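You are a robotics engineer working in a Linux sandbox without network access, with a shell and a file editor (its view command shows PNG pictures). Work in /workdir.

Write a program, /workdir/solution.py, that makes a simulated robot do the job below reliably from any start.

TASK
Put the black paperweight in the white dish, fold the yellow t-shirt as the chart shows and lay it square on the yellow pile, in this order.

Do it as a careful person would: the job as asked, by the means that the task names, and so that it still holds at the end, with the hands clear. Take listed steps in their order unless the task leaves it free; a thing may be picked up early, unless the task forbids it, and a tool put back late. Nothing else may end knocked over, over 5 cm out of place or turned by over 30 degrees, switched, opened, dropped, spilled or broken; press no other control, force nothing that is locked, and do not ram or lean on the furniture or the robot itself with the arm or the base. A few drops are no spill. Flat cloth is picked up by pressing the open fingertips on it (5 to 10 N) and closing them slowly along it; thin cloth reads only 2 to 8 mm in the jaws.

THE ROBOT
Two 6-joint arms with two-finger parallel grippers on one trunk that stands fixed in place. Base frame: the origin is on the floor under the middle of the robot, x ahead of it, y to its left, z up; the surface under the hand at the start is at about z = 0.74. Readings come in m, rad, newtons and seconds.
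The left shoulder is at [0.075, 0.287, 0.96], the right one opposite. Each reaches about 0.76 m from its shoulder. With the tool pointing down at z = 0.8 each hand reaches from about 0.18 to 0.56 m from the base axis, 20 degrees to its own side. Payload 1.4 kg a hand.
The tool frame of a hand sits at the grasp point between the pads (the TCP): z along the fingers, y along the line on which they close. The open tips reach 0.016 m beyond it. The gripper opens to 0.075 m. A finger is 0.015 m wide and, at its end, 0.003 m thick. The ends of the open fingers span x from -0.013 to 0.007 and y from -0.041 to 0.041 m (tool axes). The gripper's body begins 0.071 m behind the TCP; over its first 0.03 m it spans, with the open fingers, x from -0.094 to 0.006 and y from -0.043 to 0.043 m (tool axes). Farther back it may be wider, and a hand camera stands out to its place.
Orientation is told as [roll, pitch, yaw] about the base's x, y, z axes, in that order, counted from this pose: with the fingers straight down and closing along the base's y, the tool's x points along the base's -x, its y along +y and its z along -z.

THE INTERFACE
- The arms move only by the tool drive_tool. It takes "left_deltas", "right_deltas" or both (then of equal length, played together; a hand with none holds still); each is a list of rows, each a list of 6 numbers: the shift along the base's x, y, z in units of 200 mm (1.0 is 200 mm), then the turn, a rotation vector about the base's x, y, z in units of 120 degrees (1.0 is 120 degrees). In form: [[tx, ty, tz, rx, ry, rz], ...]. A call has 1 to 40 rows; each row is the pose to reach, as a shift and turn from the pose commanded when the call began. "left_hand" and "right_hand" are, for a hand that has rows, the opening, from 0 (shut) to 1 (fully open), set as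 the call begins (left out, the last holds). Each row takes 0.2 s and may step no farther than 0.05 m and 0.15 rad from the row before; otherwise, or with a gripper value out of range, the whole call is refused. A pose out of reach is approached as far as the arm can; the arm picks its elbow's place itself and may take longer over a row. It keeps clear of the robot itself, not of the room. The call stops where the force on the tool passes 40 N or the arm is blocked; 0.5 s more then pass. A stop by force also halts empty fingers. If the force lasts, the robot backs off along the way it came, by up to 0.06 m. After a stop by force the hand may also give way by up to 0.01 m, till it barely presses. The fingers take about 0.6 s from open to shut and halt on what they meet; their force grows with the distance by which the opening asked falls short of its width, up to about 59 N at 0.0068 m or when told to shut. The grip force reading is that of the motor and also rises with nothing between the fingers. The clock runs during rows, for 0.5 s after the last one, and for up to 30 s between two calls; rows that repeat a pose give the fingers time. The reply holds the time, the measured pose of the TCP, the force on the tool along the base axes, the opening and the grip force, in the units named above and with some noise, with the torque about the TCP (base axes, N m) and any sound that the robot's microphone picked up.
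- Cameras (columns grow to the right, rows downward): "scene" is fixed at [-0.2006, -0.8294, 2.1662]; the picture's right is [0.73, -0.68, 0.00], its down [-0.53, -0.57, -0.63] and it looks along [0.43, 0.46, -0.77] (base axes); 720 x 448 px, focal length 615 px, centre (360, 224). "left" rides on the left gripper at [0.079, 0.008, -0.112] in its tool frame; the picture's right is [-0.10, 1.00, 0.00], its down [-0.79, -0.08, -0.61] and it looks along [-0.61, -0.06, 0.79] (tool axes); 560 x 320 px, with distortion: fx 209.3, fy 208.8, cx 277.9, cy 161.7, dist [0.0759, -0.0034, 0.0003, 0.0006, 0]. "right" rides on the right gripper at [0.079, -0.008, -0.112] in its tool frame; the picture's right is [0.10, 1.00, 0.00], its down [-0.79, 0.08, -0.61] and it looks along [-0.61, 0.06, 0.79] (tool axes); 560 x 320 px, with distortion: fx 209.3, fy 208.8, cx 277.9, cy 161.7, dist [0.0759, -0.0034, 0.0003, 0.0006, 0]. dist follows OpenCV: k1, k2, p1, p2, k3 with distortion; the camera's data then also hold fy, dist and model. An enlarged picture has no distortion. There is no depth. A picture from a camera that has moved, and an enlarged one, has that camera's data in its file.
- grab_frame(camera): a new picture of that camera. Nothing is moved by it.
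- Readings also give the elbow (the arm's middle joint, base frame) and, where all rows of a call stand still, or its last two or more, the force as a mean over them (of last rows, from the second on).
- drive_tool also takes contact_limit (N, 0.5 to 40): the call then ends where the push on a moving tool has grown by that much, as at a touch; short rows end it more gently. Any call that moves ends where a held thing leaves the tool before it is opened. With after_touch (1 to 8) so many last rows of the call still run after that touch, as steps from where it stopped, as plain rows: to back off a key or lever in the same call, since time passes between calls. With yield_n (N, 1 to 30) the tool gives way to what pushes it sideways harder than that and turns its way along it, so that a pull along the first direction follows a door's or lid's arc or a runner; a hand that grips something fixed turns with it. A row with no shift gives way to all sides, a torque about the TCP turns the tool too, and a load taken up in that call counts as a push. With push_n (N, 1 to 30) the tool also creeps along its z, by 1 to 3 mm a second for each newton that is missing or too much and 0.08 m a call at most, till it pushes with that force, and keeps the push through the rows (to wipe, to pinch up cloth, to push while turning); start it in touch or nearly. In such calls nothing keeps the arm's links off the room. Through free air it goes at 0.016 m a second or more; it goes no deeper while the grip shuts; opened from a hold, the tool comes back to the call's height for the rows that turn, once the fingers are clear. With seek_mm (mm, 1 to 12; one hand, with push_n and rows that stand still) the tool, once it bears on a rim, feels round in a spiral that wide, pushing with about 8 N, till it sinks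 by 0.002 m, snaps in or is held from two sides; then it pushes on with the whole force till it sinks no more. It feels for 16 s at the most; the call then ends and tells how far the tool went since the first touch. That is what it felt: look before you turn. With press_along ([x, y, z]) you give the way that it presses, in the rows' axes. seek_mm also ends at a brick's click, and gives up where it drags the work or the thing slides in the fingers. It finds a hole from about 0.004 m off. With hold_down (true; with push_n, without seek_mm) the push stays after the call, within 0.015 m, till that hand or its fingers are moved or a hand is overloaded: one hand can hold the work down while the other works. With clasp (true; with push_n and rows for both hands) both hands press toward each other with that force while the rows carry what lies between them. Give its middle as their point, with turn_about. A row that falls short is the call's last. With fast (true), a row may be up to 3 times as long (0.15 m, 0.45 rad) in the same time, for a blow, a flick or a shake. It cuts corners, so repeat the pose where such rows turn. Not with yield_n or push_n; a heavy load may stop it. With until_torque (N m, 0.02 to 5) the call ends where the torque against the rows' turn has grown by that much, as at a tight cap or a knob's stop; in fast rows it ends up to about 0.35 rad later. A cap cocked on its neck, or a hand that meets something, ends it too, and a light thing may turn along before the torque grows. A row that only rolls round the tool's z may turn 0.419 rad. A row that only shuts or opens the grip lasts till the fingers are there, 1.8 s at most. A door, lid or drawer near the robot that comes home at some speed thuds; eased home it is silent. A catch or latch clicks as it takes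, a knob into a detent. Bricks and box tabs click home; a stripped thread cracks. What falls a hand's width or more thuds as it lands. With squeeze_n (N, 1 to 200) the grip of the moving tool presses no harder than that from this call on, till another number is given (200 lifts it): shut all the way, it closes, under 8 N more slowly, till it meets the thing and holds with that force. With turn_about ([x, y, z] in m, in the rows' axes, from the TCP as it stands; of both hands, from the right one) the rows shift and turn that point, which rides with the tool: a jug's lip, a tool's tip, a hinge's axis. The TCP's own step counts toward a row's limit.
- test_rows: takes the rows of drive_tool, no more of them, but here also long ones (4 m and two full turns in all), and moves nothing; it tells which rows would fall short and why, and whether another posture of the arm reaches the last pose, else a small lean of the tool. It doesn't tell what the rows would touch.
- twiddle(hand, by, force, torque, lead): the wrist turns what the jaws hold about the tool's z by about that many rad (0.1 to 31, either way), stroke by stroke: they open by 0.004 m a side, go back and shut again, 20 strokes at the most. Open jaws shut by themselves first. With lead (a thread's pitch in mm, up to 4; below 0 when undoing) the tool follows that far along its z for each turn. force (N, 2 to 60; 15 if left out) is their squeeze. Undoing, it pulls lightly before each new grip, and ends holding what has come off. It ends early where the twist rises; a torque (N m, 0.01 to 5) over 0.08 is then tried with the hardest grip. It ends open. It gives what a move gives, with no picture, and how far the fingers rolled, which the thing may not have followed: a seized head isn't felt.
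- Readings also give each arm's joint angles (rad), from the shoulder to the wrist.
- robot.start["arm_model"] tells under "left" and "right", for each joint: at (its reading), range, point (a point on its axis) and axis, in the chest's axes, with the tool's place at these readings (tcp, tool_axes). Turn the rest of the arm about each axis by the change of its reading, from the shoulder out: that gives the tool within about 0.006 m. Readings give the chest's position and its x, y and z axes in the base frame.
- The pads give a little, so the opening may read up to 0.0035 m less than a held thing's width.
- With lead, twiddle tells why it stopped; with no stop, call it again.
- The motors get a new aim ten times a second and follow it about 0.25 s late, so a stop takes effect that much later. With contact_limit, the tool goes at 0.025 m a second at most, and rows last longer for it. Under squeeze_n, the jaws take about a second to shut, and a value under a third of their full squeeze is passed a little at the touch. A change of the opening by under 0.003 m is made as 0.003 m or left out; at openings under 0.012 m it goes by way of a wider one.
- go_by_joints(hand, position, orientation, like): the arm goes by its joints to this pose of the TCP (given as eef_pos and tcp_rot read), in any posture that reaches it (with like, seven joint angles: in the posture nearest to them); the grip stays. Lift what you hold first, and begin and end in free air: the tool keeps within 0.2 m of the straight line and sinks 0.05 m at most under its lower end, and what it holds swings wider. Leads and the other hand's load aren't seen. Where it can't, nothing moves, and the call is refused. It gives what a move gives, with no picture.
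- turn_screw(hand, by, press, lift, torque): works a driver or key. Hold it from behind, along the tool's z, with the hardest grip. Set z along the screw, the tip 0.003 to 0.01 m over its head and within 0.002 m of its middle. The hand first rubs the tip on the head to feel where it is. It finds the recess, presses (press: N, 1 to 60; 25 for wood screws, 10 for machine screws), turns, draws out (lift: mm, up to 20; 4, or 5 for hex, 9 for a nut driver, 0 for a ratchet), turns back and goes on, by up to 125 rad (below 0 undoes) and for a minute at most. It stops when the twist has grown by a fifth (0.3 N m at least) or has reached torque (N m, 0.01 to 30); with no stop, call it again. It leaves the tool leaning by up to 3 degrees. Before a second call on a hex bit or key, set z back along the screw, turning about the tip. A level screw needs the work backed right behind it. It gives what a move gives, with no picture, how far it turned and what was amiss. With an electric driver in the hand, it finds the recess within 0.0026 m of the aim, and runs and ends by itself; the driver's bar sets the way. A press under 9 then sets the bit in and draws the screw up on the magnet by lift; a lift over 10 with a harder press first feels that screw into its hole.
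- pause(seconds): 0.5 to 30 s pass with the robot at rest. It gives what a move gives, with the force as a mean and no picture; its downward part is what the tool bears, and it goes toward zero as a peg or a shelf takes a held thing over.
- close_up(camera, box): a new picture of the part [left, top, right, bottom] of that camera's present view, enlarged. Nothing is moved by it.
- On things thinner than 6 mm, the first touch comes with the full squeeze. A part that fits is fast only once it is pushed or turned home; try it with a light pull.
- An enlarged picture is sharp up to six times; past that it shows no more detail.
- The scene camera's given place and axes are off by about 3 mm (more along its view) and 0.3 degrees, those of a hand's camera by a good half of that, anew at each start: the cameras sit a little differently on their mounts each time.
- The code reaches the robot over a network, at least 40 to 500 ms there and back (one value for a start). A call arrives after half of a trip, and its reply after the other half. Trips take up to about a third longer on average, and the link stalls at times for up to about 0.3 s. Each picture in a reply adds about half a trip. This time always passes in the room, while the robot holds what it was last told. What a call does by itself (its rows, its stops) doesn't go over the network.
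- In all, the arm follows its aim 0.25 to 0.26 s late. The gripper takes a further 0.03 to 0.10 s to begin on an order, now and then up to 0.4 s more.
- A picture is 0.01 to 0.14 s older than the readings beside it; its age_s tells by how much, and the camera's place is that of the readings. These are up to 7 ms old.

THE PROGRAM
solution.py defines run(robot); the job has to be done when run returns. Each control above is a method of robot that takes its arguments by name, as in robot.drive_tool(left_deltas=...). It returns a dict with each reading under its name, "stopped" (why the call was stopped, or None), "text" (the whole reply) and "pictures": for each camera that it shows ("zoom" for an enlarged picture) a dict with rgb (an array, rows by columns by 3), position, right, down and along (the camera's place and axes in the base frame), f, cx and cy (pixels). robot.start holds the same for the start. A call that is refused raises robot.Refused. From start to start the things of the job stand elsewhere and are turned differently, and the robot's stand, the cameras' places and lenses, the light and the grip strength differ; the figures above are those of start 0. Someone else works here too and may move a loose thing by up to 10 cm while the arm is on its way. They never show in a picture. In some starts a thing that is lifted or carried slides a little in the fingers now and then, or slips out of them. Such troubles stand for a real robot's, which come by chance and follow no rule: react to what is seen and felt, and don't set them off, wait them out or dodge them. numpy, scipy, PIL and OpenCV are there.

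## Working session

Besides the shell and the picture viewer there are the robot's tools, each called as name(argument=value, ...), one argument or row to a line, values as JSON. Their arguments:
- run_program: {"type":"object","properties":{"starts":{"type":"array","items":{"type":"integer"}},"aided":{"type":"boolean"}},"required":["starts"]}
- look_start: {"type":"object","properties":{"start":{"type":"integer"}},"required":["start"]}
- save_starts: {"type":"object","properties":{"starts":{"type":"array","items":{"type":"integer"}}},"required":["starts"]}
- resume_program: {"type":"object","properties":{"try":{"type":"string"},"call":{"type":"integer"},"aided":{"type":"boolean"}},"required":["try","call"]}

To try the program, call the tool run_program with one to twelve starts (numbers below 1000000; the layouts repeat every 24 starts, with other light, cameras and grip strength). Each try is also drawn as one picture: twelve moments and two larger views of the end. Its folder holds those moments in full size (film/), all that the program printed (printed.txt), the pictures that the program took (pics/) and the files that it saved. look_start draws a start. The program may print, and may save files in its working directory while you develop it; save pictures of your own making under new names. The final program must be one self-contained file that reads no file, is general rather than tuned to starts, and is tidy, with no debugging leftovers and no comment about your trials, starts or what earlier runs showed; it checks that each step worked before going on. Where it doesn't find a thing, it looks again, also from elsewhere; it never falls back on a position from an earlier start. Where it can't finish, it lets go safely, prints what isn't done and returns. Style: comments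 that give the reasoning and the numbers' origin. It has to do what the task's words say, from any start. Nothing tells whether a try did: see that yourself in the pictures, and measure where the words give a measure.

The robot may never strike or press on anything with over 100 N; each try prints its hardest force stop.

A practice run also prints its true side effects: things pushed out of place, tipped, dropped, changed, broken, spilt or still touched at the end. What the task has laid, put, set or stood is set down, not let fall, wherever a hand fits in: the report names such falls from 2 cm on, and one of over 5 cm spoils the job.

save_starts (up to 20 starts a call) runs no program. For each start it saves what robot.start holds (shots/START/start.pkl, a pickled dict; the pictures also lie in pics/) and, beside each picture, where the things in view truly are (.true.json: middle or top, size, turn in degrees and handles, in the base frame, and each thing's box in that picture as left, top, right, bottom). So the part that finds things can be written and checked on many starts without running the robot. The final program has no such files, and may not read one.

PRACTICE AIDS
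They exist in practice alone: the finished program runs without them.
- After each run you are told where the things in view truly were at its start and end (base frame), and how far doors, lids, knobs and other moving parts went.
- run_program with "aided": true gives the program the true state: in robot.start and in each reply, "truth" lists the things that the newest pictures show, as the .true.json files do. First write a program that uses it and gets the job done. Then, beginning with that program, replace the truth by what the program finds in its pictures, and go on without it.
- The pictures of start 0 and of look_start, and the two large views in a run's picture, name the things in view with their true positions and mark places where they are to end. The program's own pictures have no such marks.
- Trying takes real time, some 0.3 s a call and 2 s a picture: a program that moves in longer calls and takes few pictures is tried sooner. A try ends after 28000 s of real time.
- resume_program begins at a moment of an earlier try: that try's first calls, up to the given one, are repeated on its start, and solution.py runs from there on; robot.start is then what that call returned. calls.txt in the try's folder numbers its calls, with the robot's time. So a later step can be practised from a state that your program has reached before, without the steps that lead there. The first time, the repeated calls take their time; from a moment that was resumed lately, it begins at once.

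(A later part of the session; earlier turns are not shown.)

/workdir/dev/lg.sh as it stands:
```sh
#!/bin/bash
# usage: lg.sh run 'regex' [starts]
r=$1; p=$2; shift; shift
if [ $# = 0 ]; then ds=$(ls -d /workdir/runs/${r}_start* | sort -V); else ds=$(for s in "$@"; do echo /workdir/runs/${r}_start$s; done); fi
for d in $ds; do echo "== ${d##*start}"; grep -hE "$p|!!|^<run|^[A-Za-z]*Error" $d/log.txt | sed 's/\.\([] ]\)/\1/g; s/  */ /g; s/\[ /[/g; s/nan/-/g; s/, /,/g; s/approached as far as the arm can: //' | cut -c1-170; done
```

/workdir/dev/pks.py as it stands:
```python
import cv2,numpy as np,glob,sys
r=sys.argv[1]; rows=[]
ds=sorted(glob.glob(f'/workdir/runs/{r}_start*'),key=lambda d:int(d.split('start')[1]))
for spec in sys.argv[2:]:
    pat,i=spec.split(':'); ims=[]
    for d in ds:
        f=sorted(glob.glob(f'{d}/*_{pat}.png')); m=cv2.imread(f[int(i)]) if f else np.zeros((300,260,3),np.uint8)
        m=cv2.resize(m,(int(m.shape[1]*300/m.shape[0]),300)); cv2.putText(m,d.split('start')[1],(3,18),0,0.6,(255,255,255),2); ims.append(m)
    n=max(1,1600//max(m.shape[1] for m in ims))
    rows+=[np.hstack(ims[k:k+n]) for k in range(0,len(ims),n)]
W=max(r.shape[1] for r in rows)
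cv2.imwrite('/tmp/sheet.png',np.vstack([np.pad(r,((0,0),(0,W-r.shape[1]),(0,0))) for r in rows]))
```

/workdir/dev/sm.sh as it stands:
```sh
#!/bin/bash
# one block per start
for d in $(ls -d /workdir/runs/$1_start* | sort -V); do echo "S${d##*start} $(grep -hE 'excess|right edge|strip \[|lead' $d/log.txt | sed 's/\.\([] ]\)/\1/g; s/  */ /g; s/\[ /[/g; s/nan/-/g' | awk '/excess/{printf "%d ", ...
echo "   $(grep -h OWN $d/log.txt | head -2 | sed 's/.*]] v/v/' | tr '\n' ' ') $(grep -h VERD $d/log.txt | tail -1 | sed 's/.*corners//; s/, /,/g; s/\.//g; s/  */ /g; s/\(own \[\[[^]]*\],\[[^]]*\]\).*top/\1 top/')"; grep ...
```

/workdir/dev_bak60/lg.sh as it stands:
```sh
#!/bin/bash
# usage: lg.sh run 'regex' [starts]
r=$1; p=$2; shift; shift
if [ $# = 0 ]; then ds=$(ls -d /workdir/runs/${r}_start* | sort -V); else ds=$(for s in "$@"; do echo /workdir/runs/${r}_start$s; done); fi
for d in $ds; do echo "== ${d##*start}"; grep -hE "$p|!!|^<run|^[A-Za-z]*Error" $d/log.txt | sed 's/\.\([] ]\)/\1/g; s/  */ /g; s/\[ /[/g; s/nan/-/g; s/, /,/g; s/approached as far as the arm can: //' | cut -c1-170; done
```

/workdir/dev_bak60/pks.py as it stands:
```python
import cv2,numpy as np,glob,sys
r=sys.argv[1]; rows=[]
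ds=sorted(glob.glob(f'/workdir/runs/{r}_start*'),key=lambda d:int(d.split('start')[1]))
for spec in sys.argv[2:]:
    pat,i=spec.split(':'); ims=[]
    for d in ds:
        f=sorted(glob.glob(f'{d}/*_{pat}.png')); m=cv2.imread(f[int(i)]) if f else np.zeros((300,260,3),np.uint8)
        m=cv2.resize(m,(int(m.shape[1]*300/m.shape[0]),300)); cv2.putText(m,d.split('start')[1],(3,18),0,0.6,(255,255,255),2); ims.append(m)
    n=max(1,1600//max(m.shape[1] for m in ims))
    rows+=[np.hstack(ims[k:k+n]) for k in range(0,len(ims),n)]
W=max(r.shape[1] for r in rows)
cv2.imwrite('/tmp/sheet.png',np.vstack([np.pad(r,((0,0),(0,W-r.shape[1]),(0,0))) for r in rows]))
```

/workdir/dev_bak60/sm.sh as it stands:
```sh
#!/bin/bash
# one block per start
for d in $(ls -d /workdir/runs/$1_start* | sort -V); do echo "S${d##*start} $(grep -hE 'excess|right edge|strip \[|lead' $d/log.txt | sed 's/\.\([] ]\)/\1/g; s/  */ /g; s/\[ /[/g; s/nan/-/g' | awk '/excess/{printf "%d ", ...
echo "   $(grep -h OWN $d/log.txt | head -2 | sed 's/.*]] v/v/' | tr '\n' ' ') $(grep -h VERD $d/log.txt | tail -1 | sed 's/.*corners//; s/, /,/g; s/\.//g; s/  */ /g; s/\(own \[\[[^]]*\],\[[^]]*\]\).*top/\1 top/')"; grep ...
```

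run_program(
  starts=[36,37,38,39,40,41,42,43,44,45,46,47],
  aided=true,
)

```text
start 36: the program ran to its end; ended at 345 s after 176 calls; force stops 0; side effects: none; picture: runs/071_start36/film.png
truly, at the start (base frame, m): black paperweight middle [0.385, -0.256, 0.794], turned -91.0 degrees; tee dish top [0.634, -0.233, 0.744], turned -73.0 degrees; yellow t-shirt middle [0.489, 0.135, 0.742], its own corners (two of the hem, then the upper outer ends) [[0.255, -0.028, 0.742], [0.26, 0.304, 0.742], [0.608, 0.385, 0.743], [0.6, -0.119, 0.743]], the middle of its top edge [0.692, 0.132, 0.742], 100% lying open; folded yellow t-shirt middle [0.403, -0.26, 0.771], turned -90.0 degrees; folded yellow t-shirt middle [0.402, -0.257, 0.75], turned -92.0 degrees; white dish middle [0.634, -0.233, 0.748], turned -73.0 degrees
truly, at the end (base frame, m): black paperweight middle [0.613, -0.234, 0.762], turned -86.0 degrees; tee dish top [0.634, -0.233, 0.744], turned -73.0 degrees; yellow t-shirt middle [0.377, -0.259, 0.794], its own corners (two of the hem, then the upper outer ends) [[0.466, -0.177, 0.79], [0.463, -0.308, 0.783], [0.425, -0.218, 0.786], [0.421, -0.298, 0.802]], the middle of its top edge [0.491, -0.242, 0.783], 28% lying open; folded yellow t-shirt middle [0.39, -0.258, 0.771], turned -83.0 degrees; folded yellow t-shirt middle [0.396, -0.251, 0.75], turned -87.0 degrees; blank panel middle [0.56, 0.64, 0.818], turned -90.0 degrees; white dish middle [0.634, -0.233, 0.748], turned -73.0 degrees; tote lid middle [0.545, -0.725, 0.886], turned 180.0 degrees
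The paperweight is in the dish, and the shirt lies folded on the pile.

start 37: the program ran to its end; ended at 297 s after 155 calls; force stops 0; side effects: none; picture: runs/071_start37/film.png
truly, at the start (base frame, m): black paperweight middle [0.396, -0.258, 0.794], turned -85.0 degrees; tee dish top [0.655, -0.275, 0.744], turned -100.0 degrees; yellow t-shirt middle [0.502, 0.149, 0.742], its own corners (two of the hem, then the upper outer ends) [[0.273, -0.021, 0.742], [0.268, 0.312, 0.742], [0.613, 0.403, 0.743], [0.621, -0.102, 0.743]], the middle of its top edge [0.705, 0.152, 0.742], 100% lying open; folded yellow t-shirt middle [0.414, -0.26, 0.771], turned -84.0 degrees; folded yellow t-shirt middle [0.415, -0.253, 0.75], turned -86.0 degrees; white dish middle [0.655, -0.275, 0.748], turned -100.0 degrees
truly, at the end (base frame, m): black paperweight middle [0.65, -0.276, 0.756], turned -91.0 degrees; tee dish top [0.655, -0.275, 0.744], turned -100.0 degrees; yellow t-shirt middle [0.4, -0.257, 0.797], its own corners (two of the hem, then the upper outer ends) [[0.481, -0.181, 0.791], [0.474, -0.304, 0.783], [0.445, -0.21, 0.79], [0.434, -0.279, 0.801]], the middle of its top edge [0.515, -0.236, 0.783], 27% lying open; folded yellow t-shirt middle [0.414, -0.26, 0.771], turned -84.0 degrees; folded yellow t-shirt middle [0.415, -0.253, 0.75], turned -86.0 degrees; white dish middle [0.655, -0.275, 0.748], turned -100.0 degrees; tote lid middle [0.545, -0.725, 0.886], turned 180.0 degrees
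The paperweight is in the dish, and the shirt lies folded on the pile.

start 38: the program ran to its end; ended at 322 s after 167 calls; force stops 0; side effects: none; picture: runs/071_start38/film.png
truly, at the start (base frame, m): black paperweight middle [0.297, -0.35, 0.794], turned -83.0 degrees; tee dish top [0.536, -0.282, 0.744], turned -56.0 degrees; yellow t-shirt middle [0.411, 0.107, 0.742], its own corners (two of the hem, then the upper outer ends) [[0.177, -0.056, 0.742], [0.183, 0.277, 0.742], [0.53, 0.357, 0.743], [0.521, -0.148, 0.743]], the middle of its top edge [0.614, 0.103, 0.742], 100% lying open; folded yellow t-shirt middle [0.315, -0.351, 0.771], turned -81.0 degrees; folded yellow t-shirt middle [0.314, -0.342, 0.75], turned -84.0 degrees; white dish middle [0.536, -0.282, 0.748], turned -56.0 degrees
truly, at the end (base frame, m): black paperweight middle [0.535, -0.288, 0.756], turned -67.0 degrees; tee dish top [0.536, -0.282, 0.744], turned -56.0 degrees; yellow t-shirt middle [0.309, -0.361, 0.796], its own corners (two of the hem, then the upper outer ends) [[0.383, -0.259, 0.787], [0.378, -0.407, 0.792], [0.351, -0.313, 0.79], [0.384, -0.378, 0.795]], the middle of its top edge [0.423, -0.348, 0.783], 28% lying open; folded yellow t-shirt middle [0.315, -0.351, 0.771], turned -81.0 degrees; folded yellow t-shirt middle [0.314, -0.342, 0.75], turned -84.0 degrees; cup divider middle [0.299, 0.53, 0.778], turned -90.0 degrees; cup divider middle [0.259, 0.53, 0.778], turned -90.0 degrees; cup divider middle [0.339, 0.53, 0.778], turned -90.0 degrees; divider block middle [0.3, 0.53, 0.75], turned -90.0 degrees; blank panel middle [0.46, 0.59, 0.818], turned -90.0 degrees; white dish middle [0.536, -0.282, 0.748], turned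 -56.0 degrees; split cup middle [0.3, 0.645, 0.764], turned -98.0 degrees; panel rest middle [0.46, 0.59, 0.757], turned -90.0 degrees
The paperweight is in the dish, and the shirt lies folded on the pile.

start 39: the program ran to its end; ended at 342 s after 166 calls; force stops 0; side effects: none; picture: runs/071_start39/film.png
truly, at the start (base frame, m): black paperweight middle [0.395, -0.28, 0.794], turned -94.0 degrees; tee dish top [0.62, -0.242, 0.744], turned -101.0 degrees; yellow t-shirt middle [0.526, 0.14, 0.742], its own corners (two of the hem, then the upper outer ends) [[0.295, -0.027, 0.742], [0.295, 0.306, 0.742], [0.641, 0.392, 0.743], [0.641, -0.113, 0.743]], the middle of its top edge [0.729, 0.14, 0.742], 100% lying open; tote lid middle [0.545, -0.725, 0.886], turned 180.0 degrees; folded yellow t-shirt middle [0.413, -0.284, 0.771], turned -93.0 degrees; folded yellow t-shirt middle [0.411, -0.283, 0.75], turned -95.0 degrees; storage tote middle [0.545, -0.725, 0.737], turned 180.0 degrees
truly, at the end (base frame, m): black paperweight middle [0.614, -0.246, 0.756], turned -92.0 degrees; tee dish top [0.62, -0.242, 0.744], turned -101.0 degrees; yellow t-shirt middle [0.404, -0.286, 0.795], its own corners (two of the hem, then the upper outer ends) [[0.504, -0.199, 0.786], [0.483, -0.353, 0.786], [0.45, -0.243, 0.787], [0.451, -0.264, 0.79]], the middle of its top edge [0.515, -0.303, 0.783], 28% lying open; folded yellow t-shirt middle [0.411, -0.29, 0.771], turned -96.0 degrees; folded yellow t-shirt middle [0.41, -0.289, 0.75], turned -97.0 degrees; cup divider middle [0.359, 0.58, 0.778], turned -90.0 degrees; cup divider middle [0.399, 0.58, 0.778], turned -90.0 degrees; cup divider middle [0.439, 0.58, 0.778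], turned -90.0 degrees; divider block middle [0.4, 0.58, 0.75], turned -90.0 degrees; white dish middle [0.62, -0.242, 0.748], turned -101.0 degrees; split cup middle [0.4, 0.695, 0.764], turned -98.0 degrees; blank panel middle [0.56, 0.64, 0.818], turned -90.0 degrees; panel rest middle [0.56, 0.64, 0.757], turned -90.0 degrees; tote lid middle [0.545, -0.725, 0.886], turned 180.0 degrees
The paperweight is in the dish, and the shirt lies folded on the pile.

start 40: the program ran to its end; ended at 311 s after 160 calls; force stops 0; side effects: none; picture: runs/071_start40/film.png
truly, at the start (base frame, m): black paperweight middle [0.29, -0.317, 0.794], turned -86.0 degrees; tee dish top [0.525, -0.327, 0.744], turned -87.0 degrees; yellow t-shirt middle [0.404, 0.103, 0.742], its own corners (two of the hem, then the upper outer ends) [[0.172, -0.063, 0.742], [0.173, 0.27, 0.742], [0.52, 0.355, 0.743], [0.518, -0.15, 0.743]], the middle of its top edge [0.607, 0.102, 0.742], 100% lying open; folded yellow t-shirt middle [0.308, -0.319, 0.771], turned -85.0 degrees; folded yellow t-shirt middle [0.308, -0.313, 0.75], turned -87.0 degrees; white dish middle [0.525, -0.327, 0.748], turned -87.0 degrees; folding chart middle [0.705, -0.289, 0.873], turned -89.0 degrees
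truly, at the end (base frame, m): black paperweight middle [0.524, -0.331, 0.756], turned -85.0 degrees; tee dish top [0.525, -0.327, 0.744], turned -87.0 degrees; yellow t-shirt middle [0.289, -0.326, 0.796], its own corners (two of the hem, then the upper outer ends) [[0.369, -0.266, 0.786], [0.377, -0.363, 0.783], [0.314, -0.264, 0.794], [0.335, -0.367, 0.808]], the middle of its top edge [0.404, -0.313, 0.783], 26% lying open; folded yellow t-shirt middle [0.308, -0.319, 0.771], turned -85.0 degrees; folded yellow t-shirt middle [0.308, -0.313, 0.75], turned -87.0 degrees; cup divider middle [0.339, 0.53, 0.778], turned -90.0 degrees; divider block middle [0.3, 0.53, 0.75], turned -90.0 degrees; white dish middle [0.525, -0.327, 0.748], turned -87.0 degrees; blank panel middle [0.46, 0.59, 0.818], turned -90.0 degrees; split cup middle [0.3, 0.645, 0.764], turned -98.0 degrees; panel rest middle [0.46, 0.59, 0.757], turned -90.0 degrees; folding chart middle [0.705, -0.289, 0.873], turned -89.0 degrees
The paperweight is in the dish, and the shirt lies folded on the pile.

start 41: the program ran to its end; ended at 327 s after 168 calls; force stops 0; side effects: none; picture: runs/071_start41/film.png
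truly, at the start (base frame, m): black paperweight middle [0.299, -0.284, 0.794], turned -90.0 degrees; tee dish top [0.549, -0.294, 0.744], turned -69.0 degrees; yellow t-shirt middle [0.41, 0.143, 0.742], its own corners (two of the hem, then the upper outer ends) [[0.176, -0.02, 0.742], [0.181, 0.313, 0.742], [0.529, 0.393, 0.743], [0.521, -0.111, 0.743]], the middle of its top edge [0.613, 0.14, 0.742], 100% lying open; folded yellow t-shirt middle [0.317, -0.287, 0.771], turned -89.0 degrees; folded yellow t-shirt middle [0.315, -0.284, 0.75], turned -91.0 degrees; white dish middle [0.549, -0.294, 0.748], turned -69.0 degrees; folding chart middle [0.73, -0.22, 0.873], turned -92.0 degrees
truly, at the end (base frame, m): black paperweight middle [0.543, -0.295, 0.756], turned -92.0 degrees; tee dish top [0.549, -0.294, 0.744], turned -69.0 degrees; yellow t-shirt middle [0.304, -0.288, 0.796], its own corners (two of the hem, then the upper outer ends) [[0.381, -0.25, 0.797], [0.361, -0.325, 0.789], [0.331, -0.23, 0.793], [0.355, -0.307, 0.795]], the middle of its top edge [0.422, -0.289, 0.783], 27% lying open; folded yellow t-shirt middle [0.317, -0.287, 0.771], turned -89.0 degrees; folded yellow t-shirt middle [0.315, -0.284, 0.75], turned -91.0 degrees; cup divider middle [0.299, 0.58, 0.778], turned -90.0 degrees; cup divider middle [0.259, 0.58, 0.778], turned -90.0 degrees; cup divider middle [0.339, 0.58, 0.778], turned -90.0 degrees; divider block middle [0.3, 0.58, 0.75], turned -90.0 degrees; white dish middle [0.549, -0.294, 0.748], turned -69.0 degrees; blank panel middle [0.46, 0.64, 0.818], turned -90.0 degrees; panel rest middle [0.46, 0.64, 0.757], turned -90.0 degrees; split cup middle [0.3, 0.695, 0.764], turned -98.0 degrees; tote lid middle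 [0.445, -0.725, 0.886], turned 180.0 degrees
The paperweight is in the dish, and the shirt lies folded on the pile.

start 42: the program ran to its end; ended at 382 s after 168 calls; force stops 0; side effects: none; picture: runs/071_start42/film.png
truly, at the start (base frame, m): black paperweight middle [0.344, -0.287, 0.794], turned -97.0 degrees; tee dish top [0.561, -0.298, 0.744], turned -88.0 degrees; yellow t-shirt middle [0.46, 0.148, 0.742], its own corners (two of the hem, then the upper outer ends) [[0.229, -0.019, 0.742], [0.228, 0.314, 0.742], [0.575, 0.4, 0.743], [0.575, -0.104, 0.743]], the middle of its top edge [0.663, 0.148, 0.742], 100% lying open; folded yellow t-shirt middle [0.362, -0.292, 0.771], turned -96.0 degrees; folded yellow t-shirt middle [0.36, -0.294, 0.75], turned -99.0 degrees; white dish middle [0.561, -0.298, 0.748], turned -88.0 degrees; folding chart middle [0.772, -0.194, 0.873], turned -90.0 degrees
truly, at the end (base frame, m): black paperweight middle [0.557, -0.296, 0.756], turned -100.0 degrees; tee dish top [0.561, -0.298, 0.744], turned -88.0 degrees; yellow t-shirt middle [0.354, -0.294, 0.797], its own corners (two of the hem, then the upper outer ends) [[0.43, -0.237, 0.789], [0.423, -0.359, 0.789], [0.413, -0.256, 0.798], [0.414, -0.319, 0.789]], the middle of its top edge [0.467, -0.324, 0.783], 27% lying open; folded yellow t-shirt middle [0.362, -0.292, 0.771], turned -96.0 degrees; folded yellow t-shirt middle [0.36, -0.294, 0.75], turned -99.0 degrees; white dish middle [0.561, -0.298, 0.748], turned -88.0 degrees; blank panel middle [0.51, 0.64, 0.818], turned -90.0 degrees; tote lid middle [0.495, -0.725, 0.886], turned 180.0 degrees
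The paperweight is in the dish, and the shirt lies folded on the pile.

start 43: the program ran to its end; ended at 312 s after 151 calls; force stops 0; side effects: none; picture: runs/071_start43/film.png
truly, at the start (base frame, m): black paperweight middle [0.284, -0.255, 0.794], turned -91.0 degrees; tee dish top [0.501, -0.233, 0.744], turned -91.0 degrees; yellow t-shirt middle [0.401, 0.144, 0.742], its own corners (two of the hem, then the upper outer ends) [[0.168, -0.021, 0.742], [0.171, 0.312, 0.742], [0.518, 0.395, 0.743], [0.514, -0.109, 0.743]], the middle of its top edge [0.604, 0.142, 0.742], 100% lying open; folded yellow t-shirt middle [0.302, -0.258, 0.771], turned -90.0 degrees; folded yellow t-shirt middle [0.3, -0.256, 0.75], turned -92.0 degrees; white dish middle [0.501, -0.233, 0.748], turned -91.0 degrees; folding chart middle [0.713, -0.242, 0.873], turned -90.0 degrees
truly, at the end (base frame, m): black paperweight middle [0.496, -0.233, 0.756], turned -93.0 degrees; tee dish top [0.501, -0.233, 0.744], turned -91.0 degrees; yellow t-shirt middle [0.288, -0.26, 0.795], its own corners (two of the hem, then the upper outer ends) [[0.378, -0.211, 0.791], [0.355, -0.306, 0.796], [0.322, -0.198, 0.792], [0.336, -0.309, 0.81]], the middle of its top edge [0.405, -0.263, 0.783], 27% lying open; folded yellow t-shirt middle [0.302, -0.258, 0.771], turned -90.0 degrees; folded yellow t-shirt middle [0.3, -0.256, 0.75], turned -92.0 degrees; cup divider middle [0.299, 0.58, 0.778], turned -90.0 degrees; cup divider middle [0.259, 0.58, 0.778], turned -90.0 degrees; cup divider middle [0.339, 0.58, 0.778], turned -90.0 degrees; divider block middle [0.3, 0.58, 0.75], turned -90.0 degrees; white dish middle [0.501, -0.233, 0.748], turned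 -91.0 degrees; split cup middle [0.3, 0.695, 0.764], turned -98.0 degrees; tote lid middle [0.445, -0.725, 0.886], turned 180.0 degrees; folding chart middle [0.713, -0.242, 0.873], turned -90.0 degrees
The paperweight is in the dish, and the shirt lies folded on the pile.

start 44: the program ran to its end; ended at 334 s after 157 calls; force stops 0; side effects: none; picture: runs/071_start44/film.png
truly, at the start (base frame, m): black paperweight middle [0.302, -0.385, 0.794], turned -89.0 degrees; tee dish top [0.531, -0.391, 0.744], turned -108.0 degrees; yellow t-shirt middle [0.405, 0.04, 0.742], its own corners (two of the hem, then the upper outer ends) [[0.178, -0.132, 0.742], [0.17, 0.201, 0.742], [0.514, 0.295, 0.743], [0.526, -0.21, 0.743]], the middle of its top edge [0.608, 0.045, 0.742], 100% lying open; folded yellow t-shirt middle [0.32, -0.388, 0.771], turned -88.0 degrees; folded yellow t-shirt middle [0.319, -0.384, 0.75], turned -91.0 degrees; white dish middle [0.531, -0.391, 0.748], turned -108.0 degrees; folding chart middle [0.735, -0.264, 0.873], turned -91.0 degrees
truly, at the end (base frame, m): black paperweight middle [0.522, -0.394, 0.756], turned -82.0 degrees; tee dish top [0.531, -0.391, 0.744], turned -108.0 degrees; yellow t-shirt middle [0.312, -0.394, 0.796], its own corners (two of the hem, then the upper outer ends) [[0.403, -0.34, 0.789], [0.39, -0.451, 0.783], [0.361, -0.337, 0.797], [0.373, -0.445, 0.803]], the middle of its top edge [0.423, -0.384, 0.783], 25% lying open; folded yellow t-shirt middle [0.32, -0.388, 0.771], turned -88.0 degrees; folded yellow t-shirt middle [0.319, -0.384, 0.75], turned -91.0 degrees; white dish middle [0.531, -0.391, 0.748], turned -108.0 degrees
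The paperweight is in the dish, and the shirt lies folded on the pile.

start 45: the program ran to its end; ended at 281 s after 145 calls; force stops 0; side effects: none; picture: runs/071_start45/film.png
truly, at the start (base frame, m): black paperweight middle [0.391, -0.25, 0.794], turned -91.0 degrees; tee dish top [0.618, -0.271, 0.744], turned -66.0 degrees; yellow t-shirt middle [0.508, 0.133, 0.742], its own corners (two of the hem, then the upper outer ends) [[0.274, -0.03, 0.742], [0.28, 0.303, 0.742], [0.627, 0.383, 0.743], [0.618, -0.122, 0.743]], the middle of its top edge [0.711, 0.129, 0.742], 100% lying open; folded yellow t-shirt middle [0.409, -0.254, 0.771], turned -90.0 degrees; folded yellow t-shirt middle [0.407, -0.251, 0.75], turned -92.0 degrees; white dish middle [0.618, -0.271, 0.748], turned -66.0 degrees
truly, at the end (base frame, m): black paperweight middle [0.616, -0.275, 0.756], turned -96.0 degrees; tee dish top [0.618, -0.271, 0.744], turned -66.0 degrees; yellow t-shirt middle [0.397, -0.251, 0.796], its own corners (two of the hem, then the upper outer ends) [[0.497, -0.183, 0.792], [0.472, -0.311, 0.789], [0.436, -0.193, 0.798], [0.447, -0.277, 0.803]], the middle of its top edge [0.512, -0.253, 0.783], 27% lying open; folded yellow t-shirt middle [0.409, -0.254, 0.771], turned -90.0 degrees; folded yellow t-shirt middle [0.407, -0.251, 0.75], turned -92.0 degrees; cup divider middle [0.399, 0.58, 0.778], turned -90.0 degrees; cup divider middle [0.439, 0.58, 0.778], turned -90.0 degrees; divider block middle [0.4, 0.58, 0.75], turned -90.0 degrees; white dish middle [0.618, -0.271, 0.748], turned -66.0 degrees; split cup middle [0.4, 0.695, 0.764], turned -98.0 degrees; blank panel middle [0.56, 0.64, 0.818], turned -90.0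 degrees; panel rest middle [0.56, 0.64, 0.757], turned -90.0 degrees; tote lid middle [0.545, -0.725, 0.886], turned 180.0 degrees
The paperweight is in the dish, and the shirt lies folded on the pile.

start 46: the program ran to its end; ended at 310 s after 157 calls; force stops 0; side effects: none; picture: runs/071_start46/film.png
truly, at the start (base frame, m): black paperweight middle [0.296, -0.266, 0.794], turned -85.0 degrees; tee dish top [0.529, -0.22, 0.744], turned -110.0 degrees; yellow t-shirt middle [0.426, 0.14, 0.742], its own corners (two of the hem, then the upper outer ends) [[0.195, -0.027, 0.742], [0.195, 0.306, 0.742], [0.541, 0.392, 0.743], [0.541, -0.113, 0.743]], the middle of its top edge [0.629, 0.14, 0.742], 100% lying open; folded yellow t-shirt middle [0.314, -0.267, 0.771], turned -84.0 degrees; folded yellow t-shirt middle [0.314, -0.261, 0.75], turned -87.0 degrees; white dish middle [0.529, -0.22, 0.748], turned -110.0 degrees; folding chart middle [0.726, -0.207, 0.873], turned -86.0 degrees
truly, at the end (base frame, m): black paperweight middle [0.527, -0.22, 0.756], turned -83.0 degrees; yellow t-shirt middle [0.299, -0.267, 0.795], its own corners (two of the hem, then the upper outer ends) [[0.366, -0.216, 0.784], [0.4, -0.302, 0.783], [0.323, -0.197, 0.799], [0.346, -0.316, 0.809]], the middle of its top edge [0.413, -0.26, 0.783], 26% lying open; folded yellow t-shirt middle [0.314, -0.267, 0.771], turned -84.0 degrees; folded yellow t-shirt middle [0.314, -0.261, 0.75], turned -87.0 degrees; cup divider middle [0.339, 0.58, 0.778], turned -90.0 degrees; white dish middle [0.529, -0.22, 0.748], turned -110.0 degrees; blank panel middle [0.46, 0.64, 0.818], turned -90.0 degrees; panel rest middle [0.46, 0.64, 0.757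], turned -90.0 degrees; split cup middle [0.3, 0.695, 0.764], turned -98.0 degrees; tote lid middle [0.445, -0.725, 0.886], turned 180.0 degrees
The paperweight is in the dish, and the shirt lies folded on the pile.

start 47: the program ran to its end; ended at 320 s after 155 calls; force stops 0; side effects: none; picture: runs/071_start47/film.png
truly, at the start (base frame, m): black paperweight middle [0.347, -0.34, 0.794], turned -87.0 degrees; tee dish top [0.567, -0.329, 0.744], turned -92.0 degrees; yellow t-shirt middle [0.442, 0.105, 0.742], its own corners (two of the hem, then the upper outer ends) [[0.214, -0.066, 0.742], [0.207, 0.267, 0.742], [0.552, 0.36, 0.743], [0.562, -0.145, 0.743]], the middle of its top edge [0.645, 0.109, 0.742], 100% lying open; folded yellow t-shirt middle [0.365, -0.342, 0.771], turned -86.0 degrees; folded yellow t-shirt middle [0.365, -0.337, 0.75], turned -88.0 degrees; white dish middle [0.567, -0.329, 0.748], turned -92.0 degrees
truly, at the end (base frame, m): black paperweight middle [0.563, -0.334, 0.756], turned -83.0 degrees; tee dish top [0.567, -0.329, 0.744], turned -92.0 degrees; yellow t-shirt middle [0.35, -0.338, 0.794], its own corners (two of the hem, then the upper outer ends) [[0.443, -0.282, 0.792], [0.437, -0.391, 0.783], [0.393, -0.28, 0.799], [0.417, -0.368, 0.799]], the middle of its top edge [0.464, -0.329, 0.783], 27% lying open; folded yellow t-shirt middle [0.365, -0.342, 0.771], turned -86.0 degrees; folded yellow t-shirt middle [0.365, -0.337, 0.75], turned -88.0 degrees; cup divider middle [0.308, 0.53, 0.778], turned -90.0 degrees; cup divider middle [0.348, 0.53, 0.778], turned -90.0 degrees; cup divider middle [0.388, 0.53, 0.778], turned -90.0 degrees; divider block middle [0.35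, 0.53, 0.75], turned -90.0 degrees; white dish middle [0.567, -0.329, 0.748], turned -92.0 degrees; blank panel middle [0.51, 0.59, 0.818], turned -90.0 degrees; split cup middle [0.35, 0.645, 0.764], turned -98.0 degrees; panel rest middle [0.51, 0.59, 0.757], turned -90.0 degrees
The paperweight is in the dish, and the shirt lies folded on the pile.
```

```bash
cd /workdir; dev/sm.sh 071; dev/lg.sh 071 'VERD|print|over \[|ends' | sed 's/own.*top/top/' | cut -c1-150; python3 dev/pks.py 071 pk:-1 pile2:-1; cp /tmp/sheet.png /tmp/s071.png
```

```text
S36 21 13 11 10 0 | [94 93 86] | 19 18 8 9 5 | L[87 83 68] W[183 179 177] ld 1 nk 0
   v 90 -85 v 82 -89   [[-109,-82],[94,-87],[96,84],[-104,91]] neck [102 4] own [[85,71],[66,-59] top 36
   !![27] STOP stopped in row 6 (right hand): the held thing left the tool; the commanded pose is now the measured one
S37 4 | [98 94 86] | 31 17 17 14 -7 | L[72 77 91] W[171 172 176] ld -7 nk 4
   v 85 -86 v 94 -83   [[-102,-82],[106,-78],[90,100],[-113,86]] neck [103 13] own [[75,72],[55,-50] top 38
S38 40 17 14 3 | [94 93 91] | 27 0 | L[86 81 83] W[176 179 185] ld -3 nk 0
   v 88 -79 v 92 -98   [[-103,-88],[105,-97],[96,93],[-107,67]] neck [107 -14] own [[82,80],[53,-65] top 43
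   !![132] STOP stopped in row 3 (left hand): the arm was blocked (arm near the robot's body); the commanded pose is now the measu
S39 31 17 11 5 | [100 92 77] | 19 5 | L[88 83 82] W[187 178 178] ld -3 nk 6
   v 92 -85 v 99 -89   [[-98,-87],[109,-79],[94,96],[-106,85]] neck [105 -2] own [[83,100],[78,-55] top 37
S40 22 21 19 9 8 11 | [86 81 100] | 4 | L[83 86 92] W[172 170 186] ld 2 nk 5
   v 85 -84 v 88 -88   [[-107,-89],[87,-91],[85,87],[-116,71]] neck [96 -2] own [[65,47],[65,-50] top 37
   !![135] STOP stopped in row 2 (left hand): the arm was blocked (arm near the robot's body); the commanded pose is now the measu
S41 42 15 15 6 1 | [88 86 93] | 15 5 | L[85 86 86] W[172 173 177] ld 0 nk 9
   v 82 -82 v 83 -90   [[-104,-83],[99,-86],[97,96],[-117,76]] neck [105 -4] own [[65,36],[43,-39] top 38
S42 28 14 11 -6 | [80 80 90] | 13 14 1 | L[82 85 87] W[162 166 178] ld 0 nk 3
   v 74 -97 v 85 -97   [[-101,-77],[99,-96],[111,79],[-107,83]] neck [108 -21] own [[62,62],[68,-60] top 40
S43 46 19 15 13 0 | [85 83 90] | 29 1 | L[84 87 91] W[168 170 179] ld -1 nk 8
   v 86 -90 v 79 -87   [[-105,-86],[100,-87],[90,94],[-108,84]] neck [103 -5] own [[76,47],[53,-48] top 35
S44 11 -4 | [79 78 87] | 2 | L[81 84 93] W[162 165 176] ld 0 nk 0
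   v 73 -88 v 75 -96   [[-114,-78],[100,-88],[100,89],[-100,77]] neck [103 0] own [[85,45],[68,-65] top 34
S45 12 12 10 0 | [96 92 93] | 10 5 | L[86 85 83] W[183 179 182] ld -1 nk 5
   v 95 -83 v 84 -99   [[-104,-82],[100,-81],[100,91],[-108,92]] neck [103 1] own [[88,71],[63,-57] top 35
S46 31 15 9 3 | [91 88 88] | 25 12 -3 | L[73 79 87] W[164 169 176] ld -2 nk 4
   v 76 -83 v 85 -78   [[-101,-83],[98,-84],[89,88],[-108,86]] neck [99 -3] own [[57,45],[82,-44] top 35
S47 12 5 | [97 92 87] | 8 4 | L[80 84 93] W[177 176 174] ld -1 nk 1
   v 82 -79 v 91 -86   [[-113,-76],[92,-86],[90,97],[-109,85]] neck [100 6] own [[82,54],[68,-54] top 34
== 36
 !![27] STOP stopped in row 6 (right hand): the held thing left the tool; the commanded pose is now the measured one
 !![27] stopped in row 6 (right hand): the held thing left the tool; the commanded pose is now the measured one
VERDICT laid corners [[-109,-82],[94,-86],[94,93],[-105,90]] neck [101 5] top 32
 print [-8 1]
 over [2 1 2 4 6 8 10 12 10] [-3 -3 -2 1 3 6 7 7 4]
VERDICT tucked corners [[-109,-82],[94,-87],[96,84],[-104,91]] neck [102 4] top 36
 over [2 1 2 2 3 4 5 5 4] [-2 -3 -2 1 4 6 7 7 6]
 ends [4 4 4 -1 -5 3] print [-8 0]
VERDICT end corners [[-109,-82],[94,-87],[96,84],[-104,91]] neck [102 4] top 36
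== 37
VERDICT laid corners [[-102,-82],[107,-76],[89,106],[-115,85]] neck [103 16] top 37
 print [-1 5]
 over [2 3 4 5 8 12 15 15 11] [-4 -6 -7 -6 -5 -3 -1 -5 -11]
VERDICT tucked corners [[-102,-82],[107,-77],[91,100],[-114,86]] neck [103 13] top 37
 over [3 3 3 4 6 8 10 8 6] [-4 -5 -6 -6 -5 -2 -1 -6 -10]
VERDICT tucked corners [[-102,-82],[106,-78],[90,100],[-113,86]] neck [103 13] top 38
 over [3 2 3 4 5 6 7 7 6] [-4 -5 -6 -6 -5 -2 -2 -5 -9]
 ends [2 7 5 6 -5 -4] print [-1 3]
VERDICT end corners [[-102,-82],[106,-78],[90,100],[-113,86]] neck [103 13] top 38
== 38
 !![132] STOP stopped in row 3 (left hand): the arm was blocked (arm near the robot's body); the commanded pose is now the measured one
VERDICT laid corners [[-107,-84],[92,-115],[95,91],[-105,65]] neck [106 -16] top 36
 print [0 -16]
VERDICT nudged corners [[-107,-84],[95,-113],[96,92],[-107,67]] neck [107 -15] top 36
 print [0 -13]
VERDICT nudged corners [[-106,-85],[95,-113],[96,92],[-107,67]] neck [107 -15] top 36
 over [0 -0 1 0 1 2 4 6 6] [6 8 9 12 16 20 20 19 18]
VERDICT tucked corners [[-103,-88],[94,-112],[96,93],[-107,67]] neck [107 -14] top 44
 over [-0 -1 0 -0 0 1 3 6 6] [9 9 10 12 15 17 17 16 18]
VERDICT tucked corners [[-103,-88],[105,-97],[96,93],[-107,67]] neck [107 -14] top 43
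 over [0 -0 1 0 1 1 4 6 6] [9 9 9 12 15 17 17 14 11]
 ends [-2 -0 - 3 -1 -0] print [2 -12]
VERDICT end corners [[-103,-88],[105,-97],[96,93],[-107,67]] neck [107 -14] top 43
== 39
VERDICT laid corners [[-100,-85],[101,-90],[76,118],[-106,86]] neck [106 -2] top 34
 print [-0 -4]
 over [-1 2 4 5 7 11 14 17 11] [1 1 2 4 5 5 5 6 3]
VERDICT tucked corners [[-101,-86],[101,-90],[95,95],[-107,85]] neck [106 -4] top 34
 over [-4 -1 0 2 2 2 1 0 -4] [3 4 7 10 11 12 14 15 14]
VERDICT tucked corners [[-98,-87],[109,-79],[94,96],[-106,85]] neck [105 -2] top 37
 over [-3 -1 1 2 3 3 2 2 -2] [3 3 5 7 8 9 8 7 7]
 ends [-1 -0 -3 -2 -2 5] print [-1 -10]
VERDICT end corners [[-98,-87],[109,-79],[94,96],[-106,85]] neck [105 -2] top 37
== 40
 !![135] STOP stopped in row 2 (left hand): the arm was blocked (arm near the robot's body); the commanded pose is now the measured one
VERDICT laid corners [[-114,-86],[81,-96],[77,91],[-119,72]] neck [86 -7] top 39
 print [-18 -9]
VERDICT nudged corners [[-108,-88],[86,-92],[85,87],[-117,72]] neck [95 -3] top 37
 print [-10 -5]
VERDICT nudged corners [[-107,-89],[87,-91],[85,87],[-116,71]] neck [96 -2] top 37
 over [-5 -5 -5 -4 -4 -4 -3 -1 -3] [6 4 2 2 3 5 7 7 3]
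 ends [5 - - -5 -11 -9] print [-8 -4]
VERDICT end corners [[-107,-89],[87,-91],[85,87],[-116,71]] neck [96 -2] top 37
== 41
 !![77] right hand out of reach,row 17 (row 17: the arm would meet the other arm; short by 0.01 m and 0.052 rad)
VERDICT laid corners [[-105,-84],[94,-91],[97,92],[-117,76]] neck [101 -10] top 41
 print [0 -9]
VERDICT nudged corners [[-104,-83],[99,-86],[97,96],[-117,76]] neck [105 -4] top 38
 print [0 -3]
 over [-4 -2 -2 -2 -0 1 2 2 2] [-5 -4 -6 -6 -3 -1 0 0 -0]
 ends [-0 - - 0 -3 4] print [2 -3]
VERDICT end corners [[-104,-83],[99,-86],[97,96],[-117,76]] neck [105 -4] top 38
== 42
VERDICT laid corners [[-102,-77],[86,-113],[111,76],[-107,82]] neck [107 -25] top 39
 print [0 -10]
VERDICT nudged corners [[-101,-77],[90,-109],[111,79],[-107,83]] neck [108 -22] top 39
 print [0 -6]
 over [-1 -2 -3 -4 -4 -4 -3 -2 -4] [-8 -7 -5 -3 0 4 10 13 16]
VERDICT tucked corners [[-101,-77],[99,-96],[111,79],[-107,83]] neck [108 -21] top 40
 over [-0 -2 -2 -3 -3 -2 -1 -1 -2] [-9 -8 -6 -4 -2 1 4 4 1]
 ends [-3 -2 -3 0 7 11] print [7 -5]
VERDICT end corners [[-101,-77],[99,-96],[111,79],[-107,83]] neck [108 -21] top 40
== 43
VERDICT laid corners [[-105,-86],[100,-87],[90,94],[-108,84]] neck [103 -5] top 35
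 print [-3 -5]
 over [-1 -3 -3 -3 -2 -0 1 1 1] [-5 -2 -1 1 3 7 6 4 4]
 ends [8 9 9 1 -5 1] print [-2 -4]
VERDICT end corners [[-105,-86],[100,-87],[90,94],[-108,84]] neck [103 -5] top 35
== 44
VERDICT laid corners [[-114,-78],[92,-100],[100,88],[-100,77]] neck [103 -1] top 33
 print [-3 -1]
 over [-2 -2 -2 -2 -3 -3 -4 -4 -6] [-3 0 3 5 7 11 15 15 13]
VERDICT tucked corners [[-114,-78],[100,-88],[100,89],[-100,77]] neck [103 0] top 33
 over [-1 -1 -1 -1 -1 -2 -2 -2 -4] [-2 0 2 4 5 8 11 12 9]
VERDICT tucked corners [[-114,-78],[100,-88],[100,89],[-100,77]] neck [103 0] top 34
 over [-1 -2 -1 -1 -1 -2 -2 -2 -4] [-2 -0 1 3 5 7 10 11 10]
 ends [1 -0 -3 3 -3 4] print [-3 -0]
VERDICT end corners [[-114,-78],[100,-88],[100,89],[-100,77]] neck [103 0] top 34
== 45
VERDICT laid corners [[-104,-82],[100,-81],[100,91],[-108,92]] neck [103 1] top 35
 print [-1.162 -0.975]
 over [6 5 4 5 6 8 8 9 9] [-5 -6 -6 -4 -3 -2 -0 -1 -1]
 ends [-2 1 0 2 -4 3] print [-1.311 -0.268]
VERDICT end corners [[-104,-82],[100,-81],[100,91],[-108,92]] neck [103 1] top 35
== 46
 !![75] right hand out of reach,row 17 (row 17: the arm would meet the other arm; short by 0.01 m and 0.052 rad)
VERDICT laid corners [[-109,-81],[90,-88],[84,85],[-113,85]] neck [90 -6] top 32
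 print [-13 -6]
VERDICT nudged corners [[-101,-83],[98,-84],[89,88],[-108,86]] neck [99 -3] top 35
 print [-3 -2]
 over [-0 -4 -3 -2 -1 2 3 4 1] [-5 -2 -5 -6 -4 -2 -1 -1 -1]
 ends [1 - - 0 -7 -4] print [-4 -2]
VERDICT end corners [[-101,-83],[98,-84],[89,88],[-108,86]] neck [99 -3] top 35
== 47
VERDICT laid corners [[-113,-75],[89,-85],[83,105],[-109,85]] neck [96 6] top 32
 print [-12 3]
VERDICT nudged corners [[-113,-76],[92,-85],[83,106],[-109,84]] neck [99 7] top 32
 print [-7 3]
 over [-5 -3 -0 2 6 9 11 11 10] [-9 -9 -8 -6 -3 0 3 4 1]
VERDICT tucked corners [[-113,-76],[92,-86],[90,97],[-109,85]] neck [100 6] top 34
 over [-6 -4 -2 1 3 6 6 5 5] [-7 -7 -6 -5 -2 2 5 6 3]
 ends [5 9 5 -3 -8 -4] print [-8 3]
VERDICT end corners [[-113,-76],[92,-86],[90,97],[-109,85]] neck [100 6] top 34
```

View /tmp/s071.png

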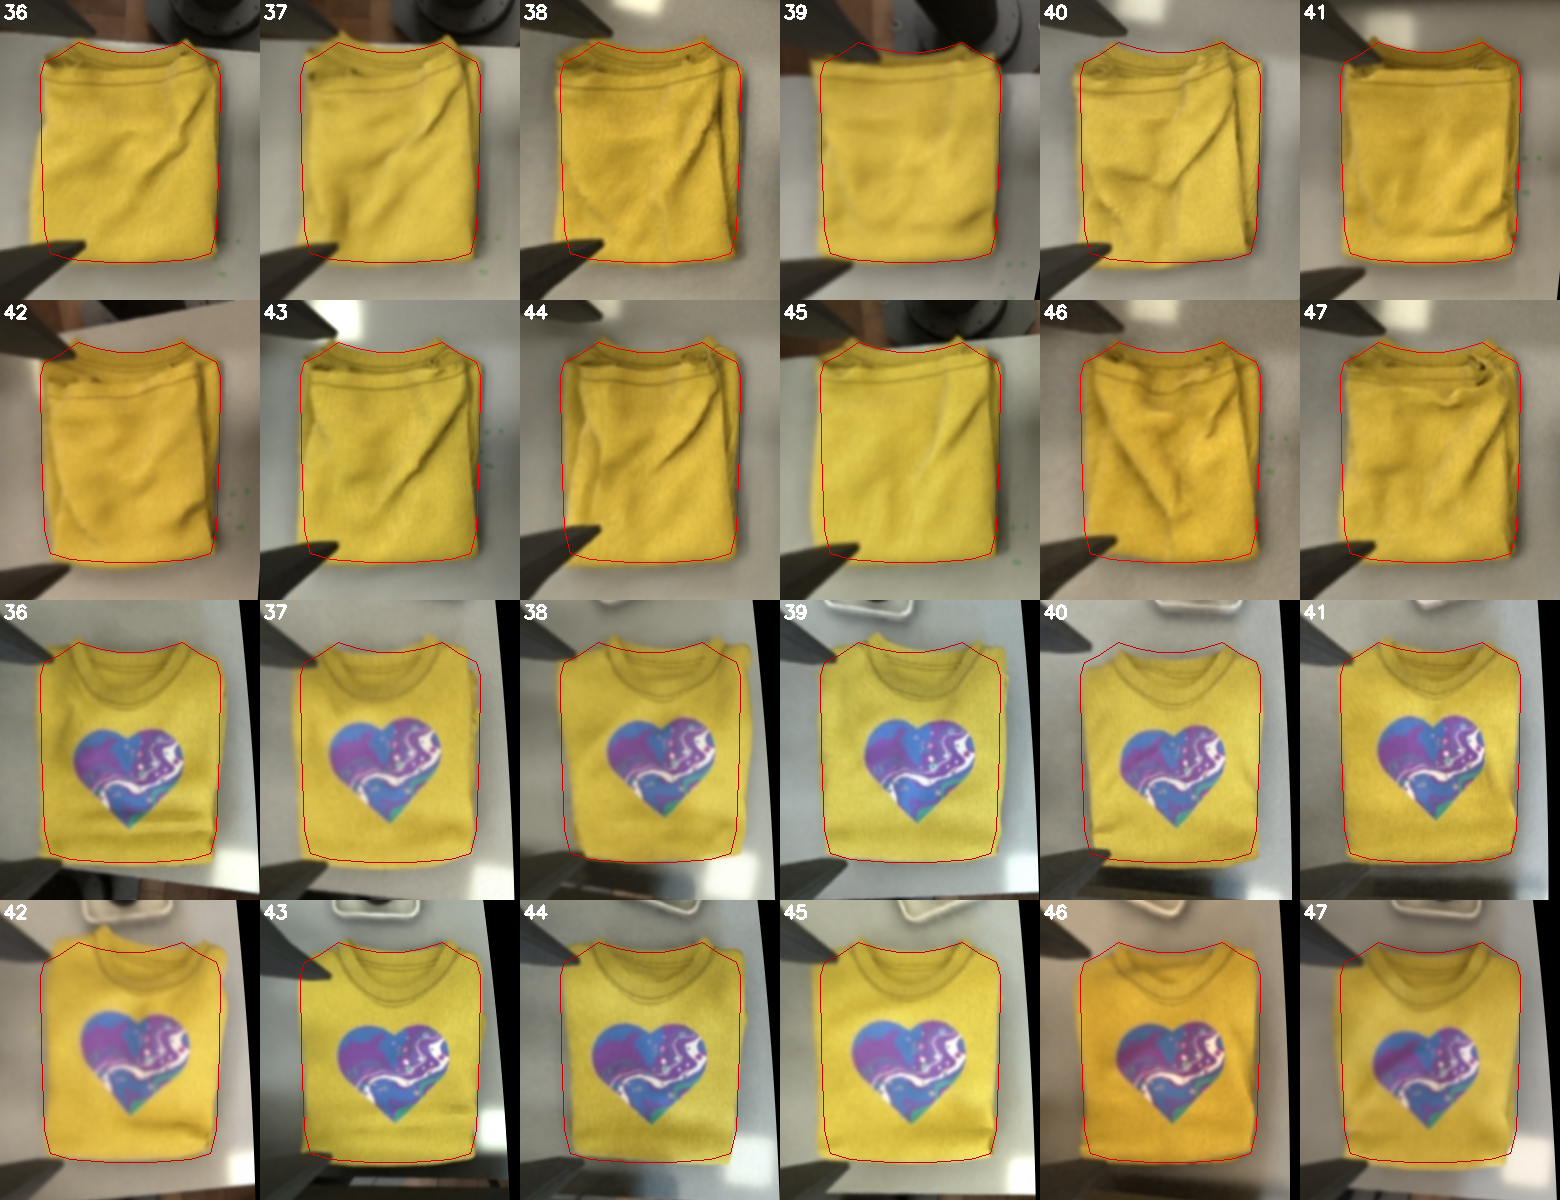

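```bash
cd /workdir; sed -n 1,42p runs/071_start36/log.txt | cut -c1-170
```

```text
shirt [-1.5 -2.1  0.8] [295, 228, 264, 324, 217, 275, 242, 283]
    dish [ 0.632 -0.236  0.744] 0.097
    dish [ 0.636 -0.234  0.744] 0.125
    weight None 0.012
    pile [ 0.404 -0.261] -0.5 0.97
    weight [ 0.386 -0.259  0.782] 0.002
    weight [ 0.389 -0.258  0.782] 0.005
    T [ 0.385 -0.256  0.794] [ 0.634 -0.233  0.748] [ 0.403 -0.26   0.771]
[25] grip   t=42 w=52 r [ 0.395 -0.258  0.786] e=[-2 -2 -3] 1d F=[ 0 -1  2] o=44.5
   !![27] STOP stopped in row 6 (right hand): the held thing left the tool; the commanded pose is now the measured one
   !![27] stopped in row 6 (right hand): the held thing left the tool; the commanded pose is now the measured one
[27] carry  t=46 w=58 r [ 0.515 -0.244  0.799] e=[0 0 0] 0d F=[-3  0  0] o=24.7
[28] FAR    t=49 w=63 r [ 0.534 -0.242  0.765] e=[19  2 15] 4d F=[ 1 -1  4] o=0.0
[29] FAR    t=51 w=66 r [ 0.531 -0.243  0.759] e=[16  1  9] 3d F=[0 0 3] o=75.1
    T [ 0.464 -0.242  0.794] [ 0.634 -0.233  0.748] [ 0.39  -0.258  0.771]
    dish [ 0.614 -0.238  0.744] 0.074
    weight None 0.012
    pile [ 0.391 -0.262] 6.7 0.92
    weight [ 0.464 -0.243  0.782] 0.0014
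    weight [ 0.467 -0.242  0.782] 0.0021
    T [ 0.464 -0.242  0.794] [ 0.634 -0.233  0.748] [ 0.39  -0.258  0.771]
[43] grip   t=74 w=98 r [ 0.472 -0.242  0.786] e=[-2 -1 -3] 1d F=[-1 -1  2] o=44.6
[45] carry  t=78 w=104 r [ 0.618 -0.236  0.79 ] e=[ 0  2 -1] 0d F=[-4  0 -1] o=44.6
    dish [ 0.632 -0.238  0.744] 0.097
[49] put    t=82 w=111 r [ 0.62  -0.236  0.76 ] e=[-6  2  9] 1d F=[-5  0  8] o=44.6
    T [ 0.613 -0.234  0.762] [ 0.634 -0.233  0.748] [ 0.39  -0.258  0.771]
    dish [ 0.638 -0.234  0.744] 0.111
    weight [ 0.623 -0.235  0.744] 0.0061
    pile [ 0.392 -0.262] 6.4 0.97
    T [ 0.613 -0.234  0.762] [ 0.634 -0.233  0.748] [ 0.39  -0.258  0.771]
MARK pile call 56
MARK shirt call 56
    flat [-1.5   -0.163] 0.1 0.46
    sleeve left 1.0 [ 1. -7.] 0.1
    along 0.05 tilt 40.0
[62] low    t=109 w=146 l [ 0.566 -0.092  0.768] e=[-3  5 -7] 2d F=[-2  2  2] o=30.1
    roll [0.0]
[64] press  t=112 w=169 l [ 0.573 -0.1    0.748] e=[1 1 1] 1d F=[-5  4 11] o=30.1
[66] pinch  t=115 w=208 l [ 0.579 -0.093  0.748] e=[ 0 -4  2] 1d F=[-1 -1  8] o=3.1
[67] over   t=119 w=262 l [0.583 0.153 0.762] e=[ 2 -3  3] 1d F=[0 0 0] o=2.9
    watch right [111. 109. 103. 100.  99.  94.  93.  95.] [160. 161. 160. 160.  nan] 167 hem -3.0
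    excess 21.2
```

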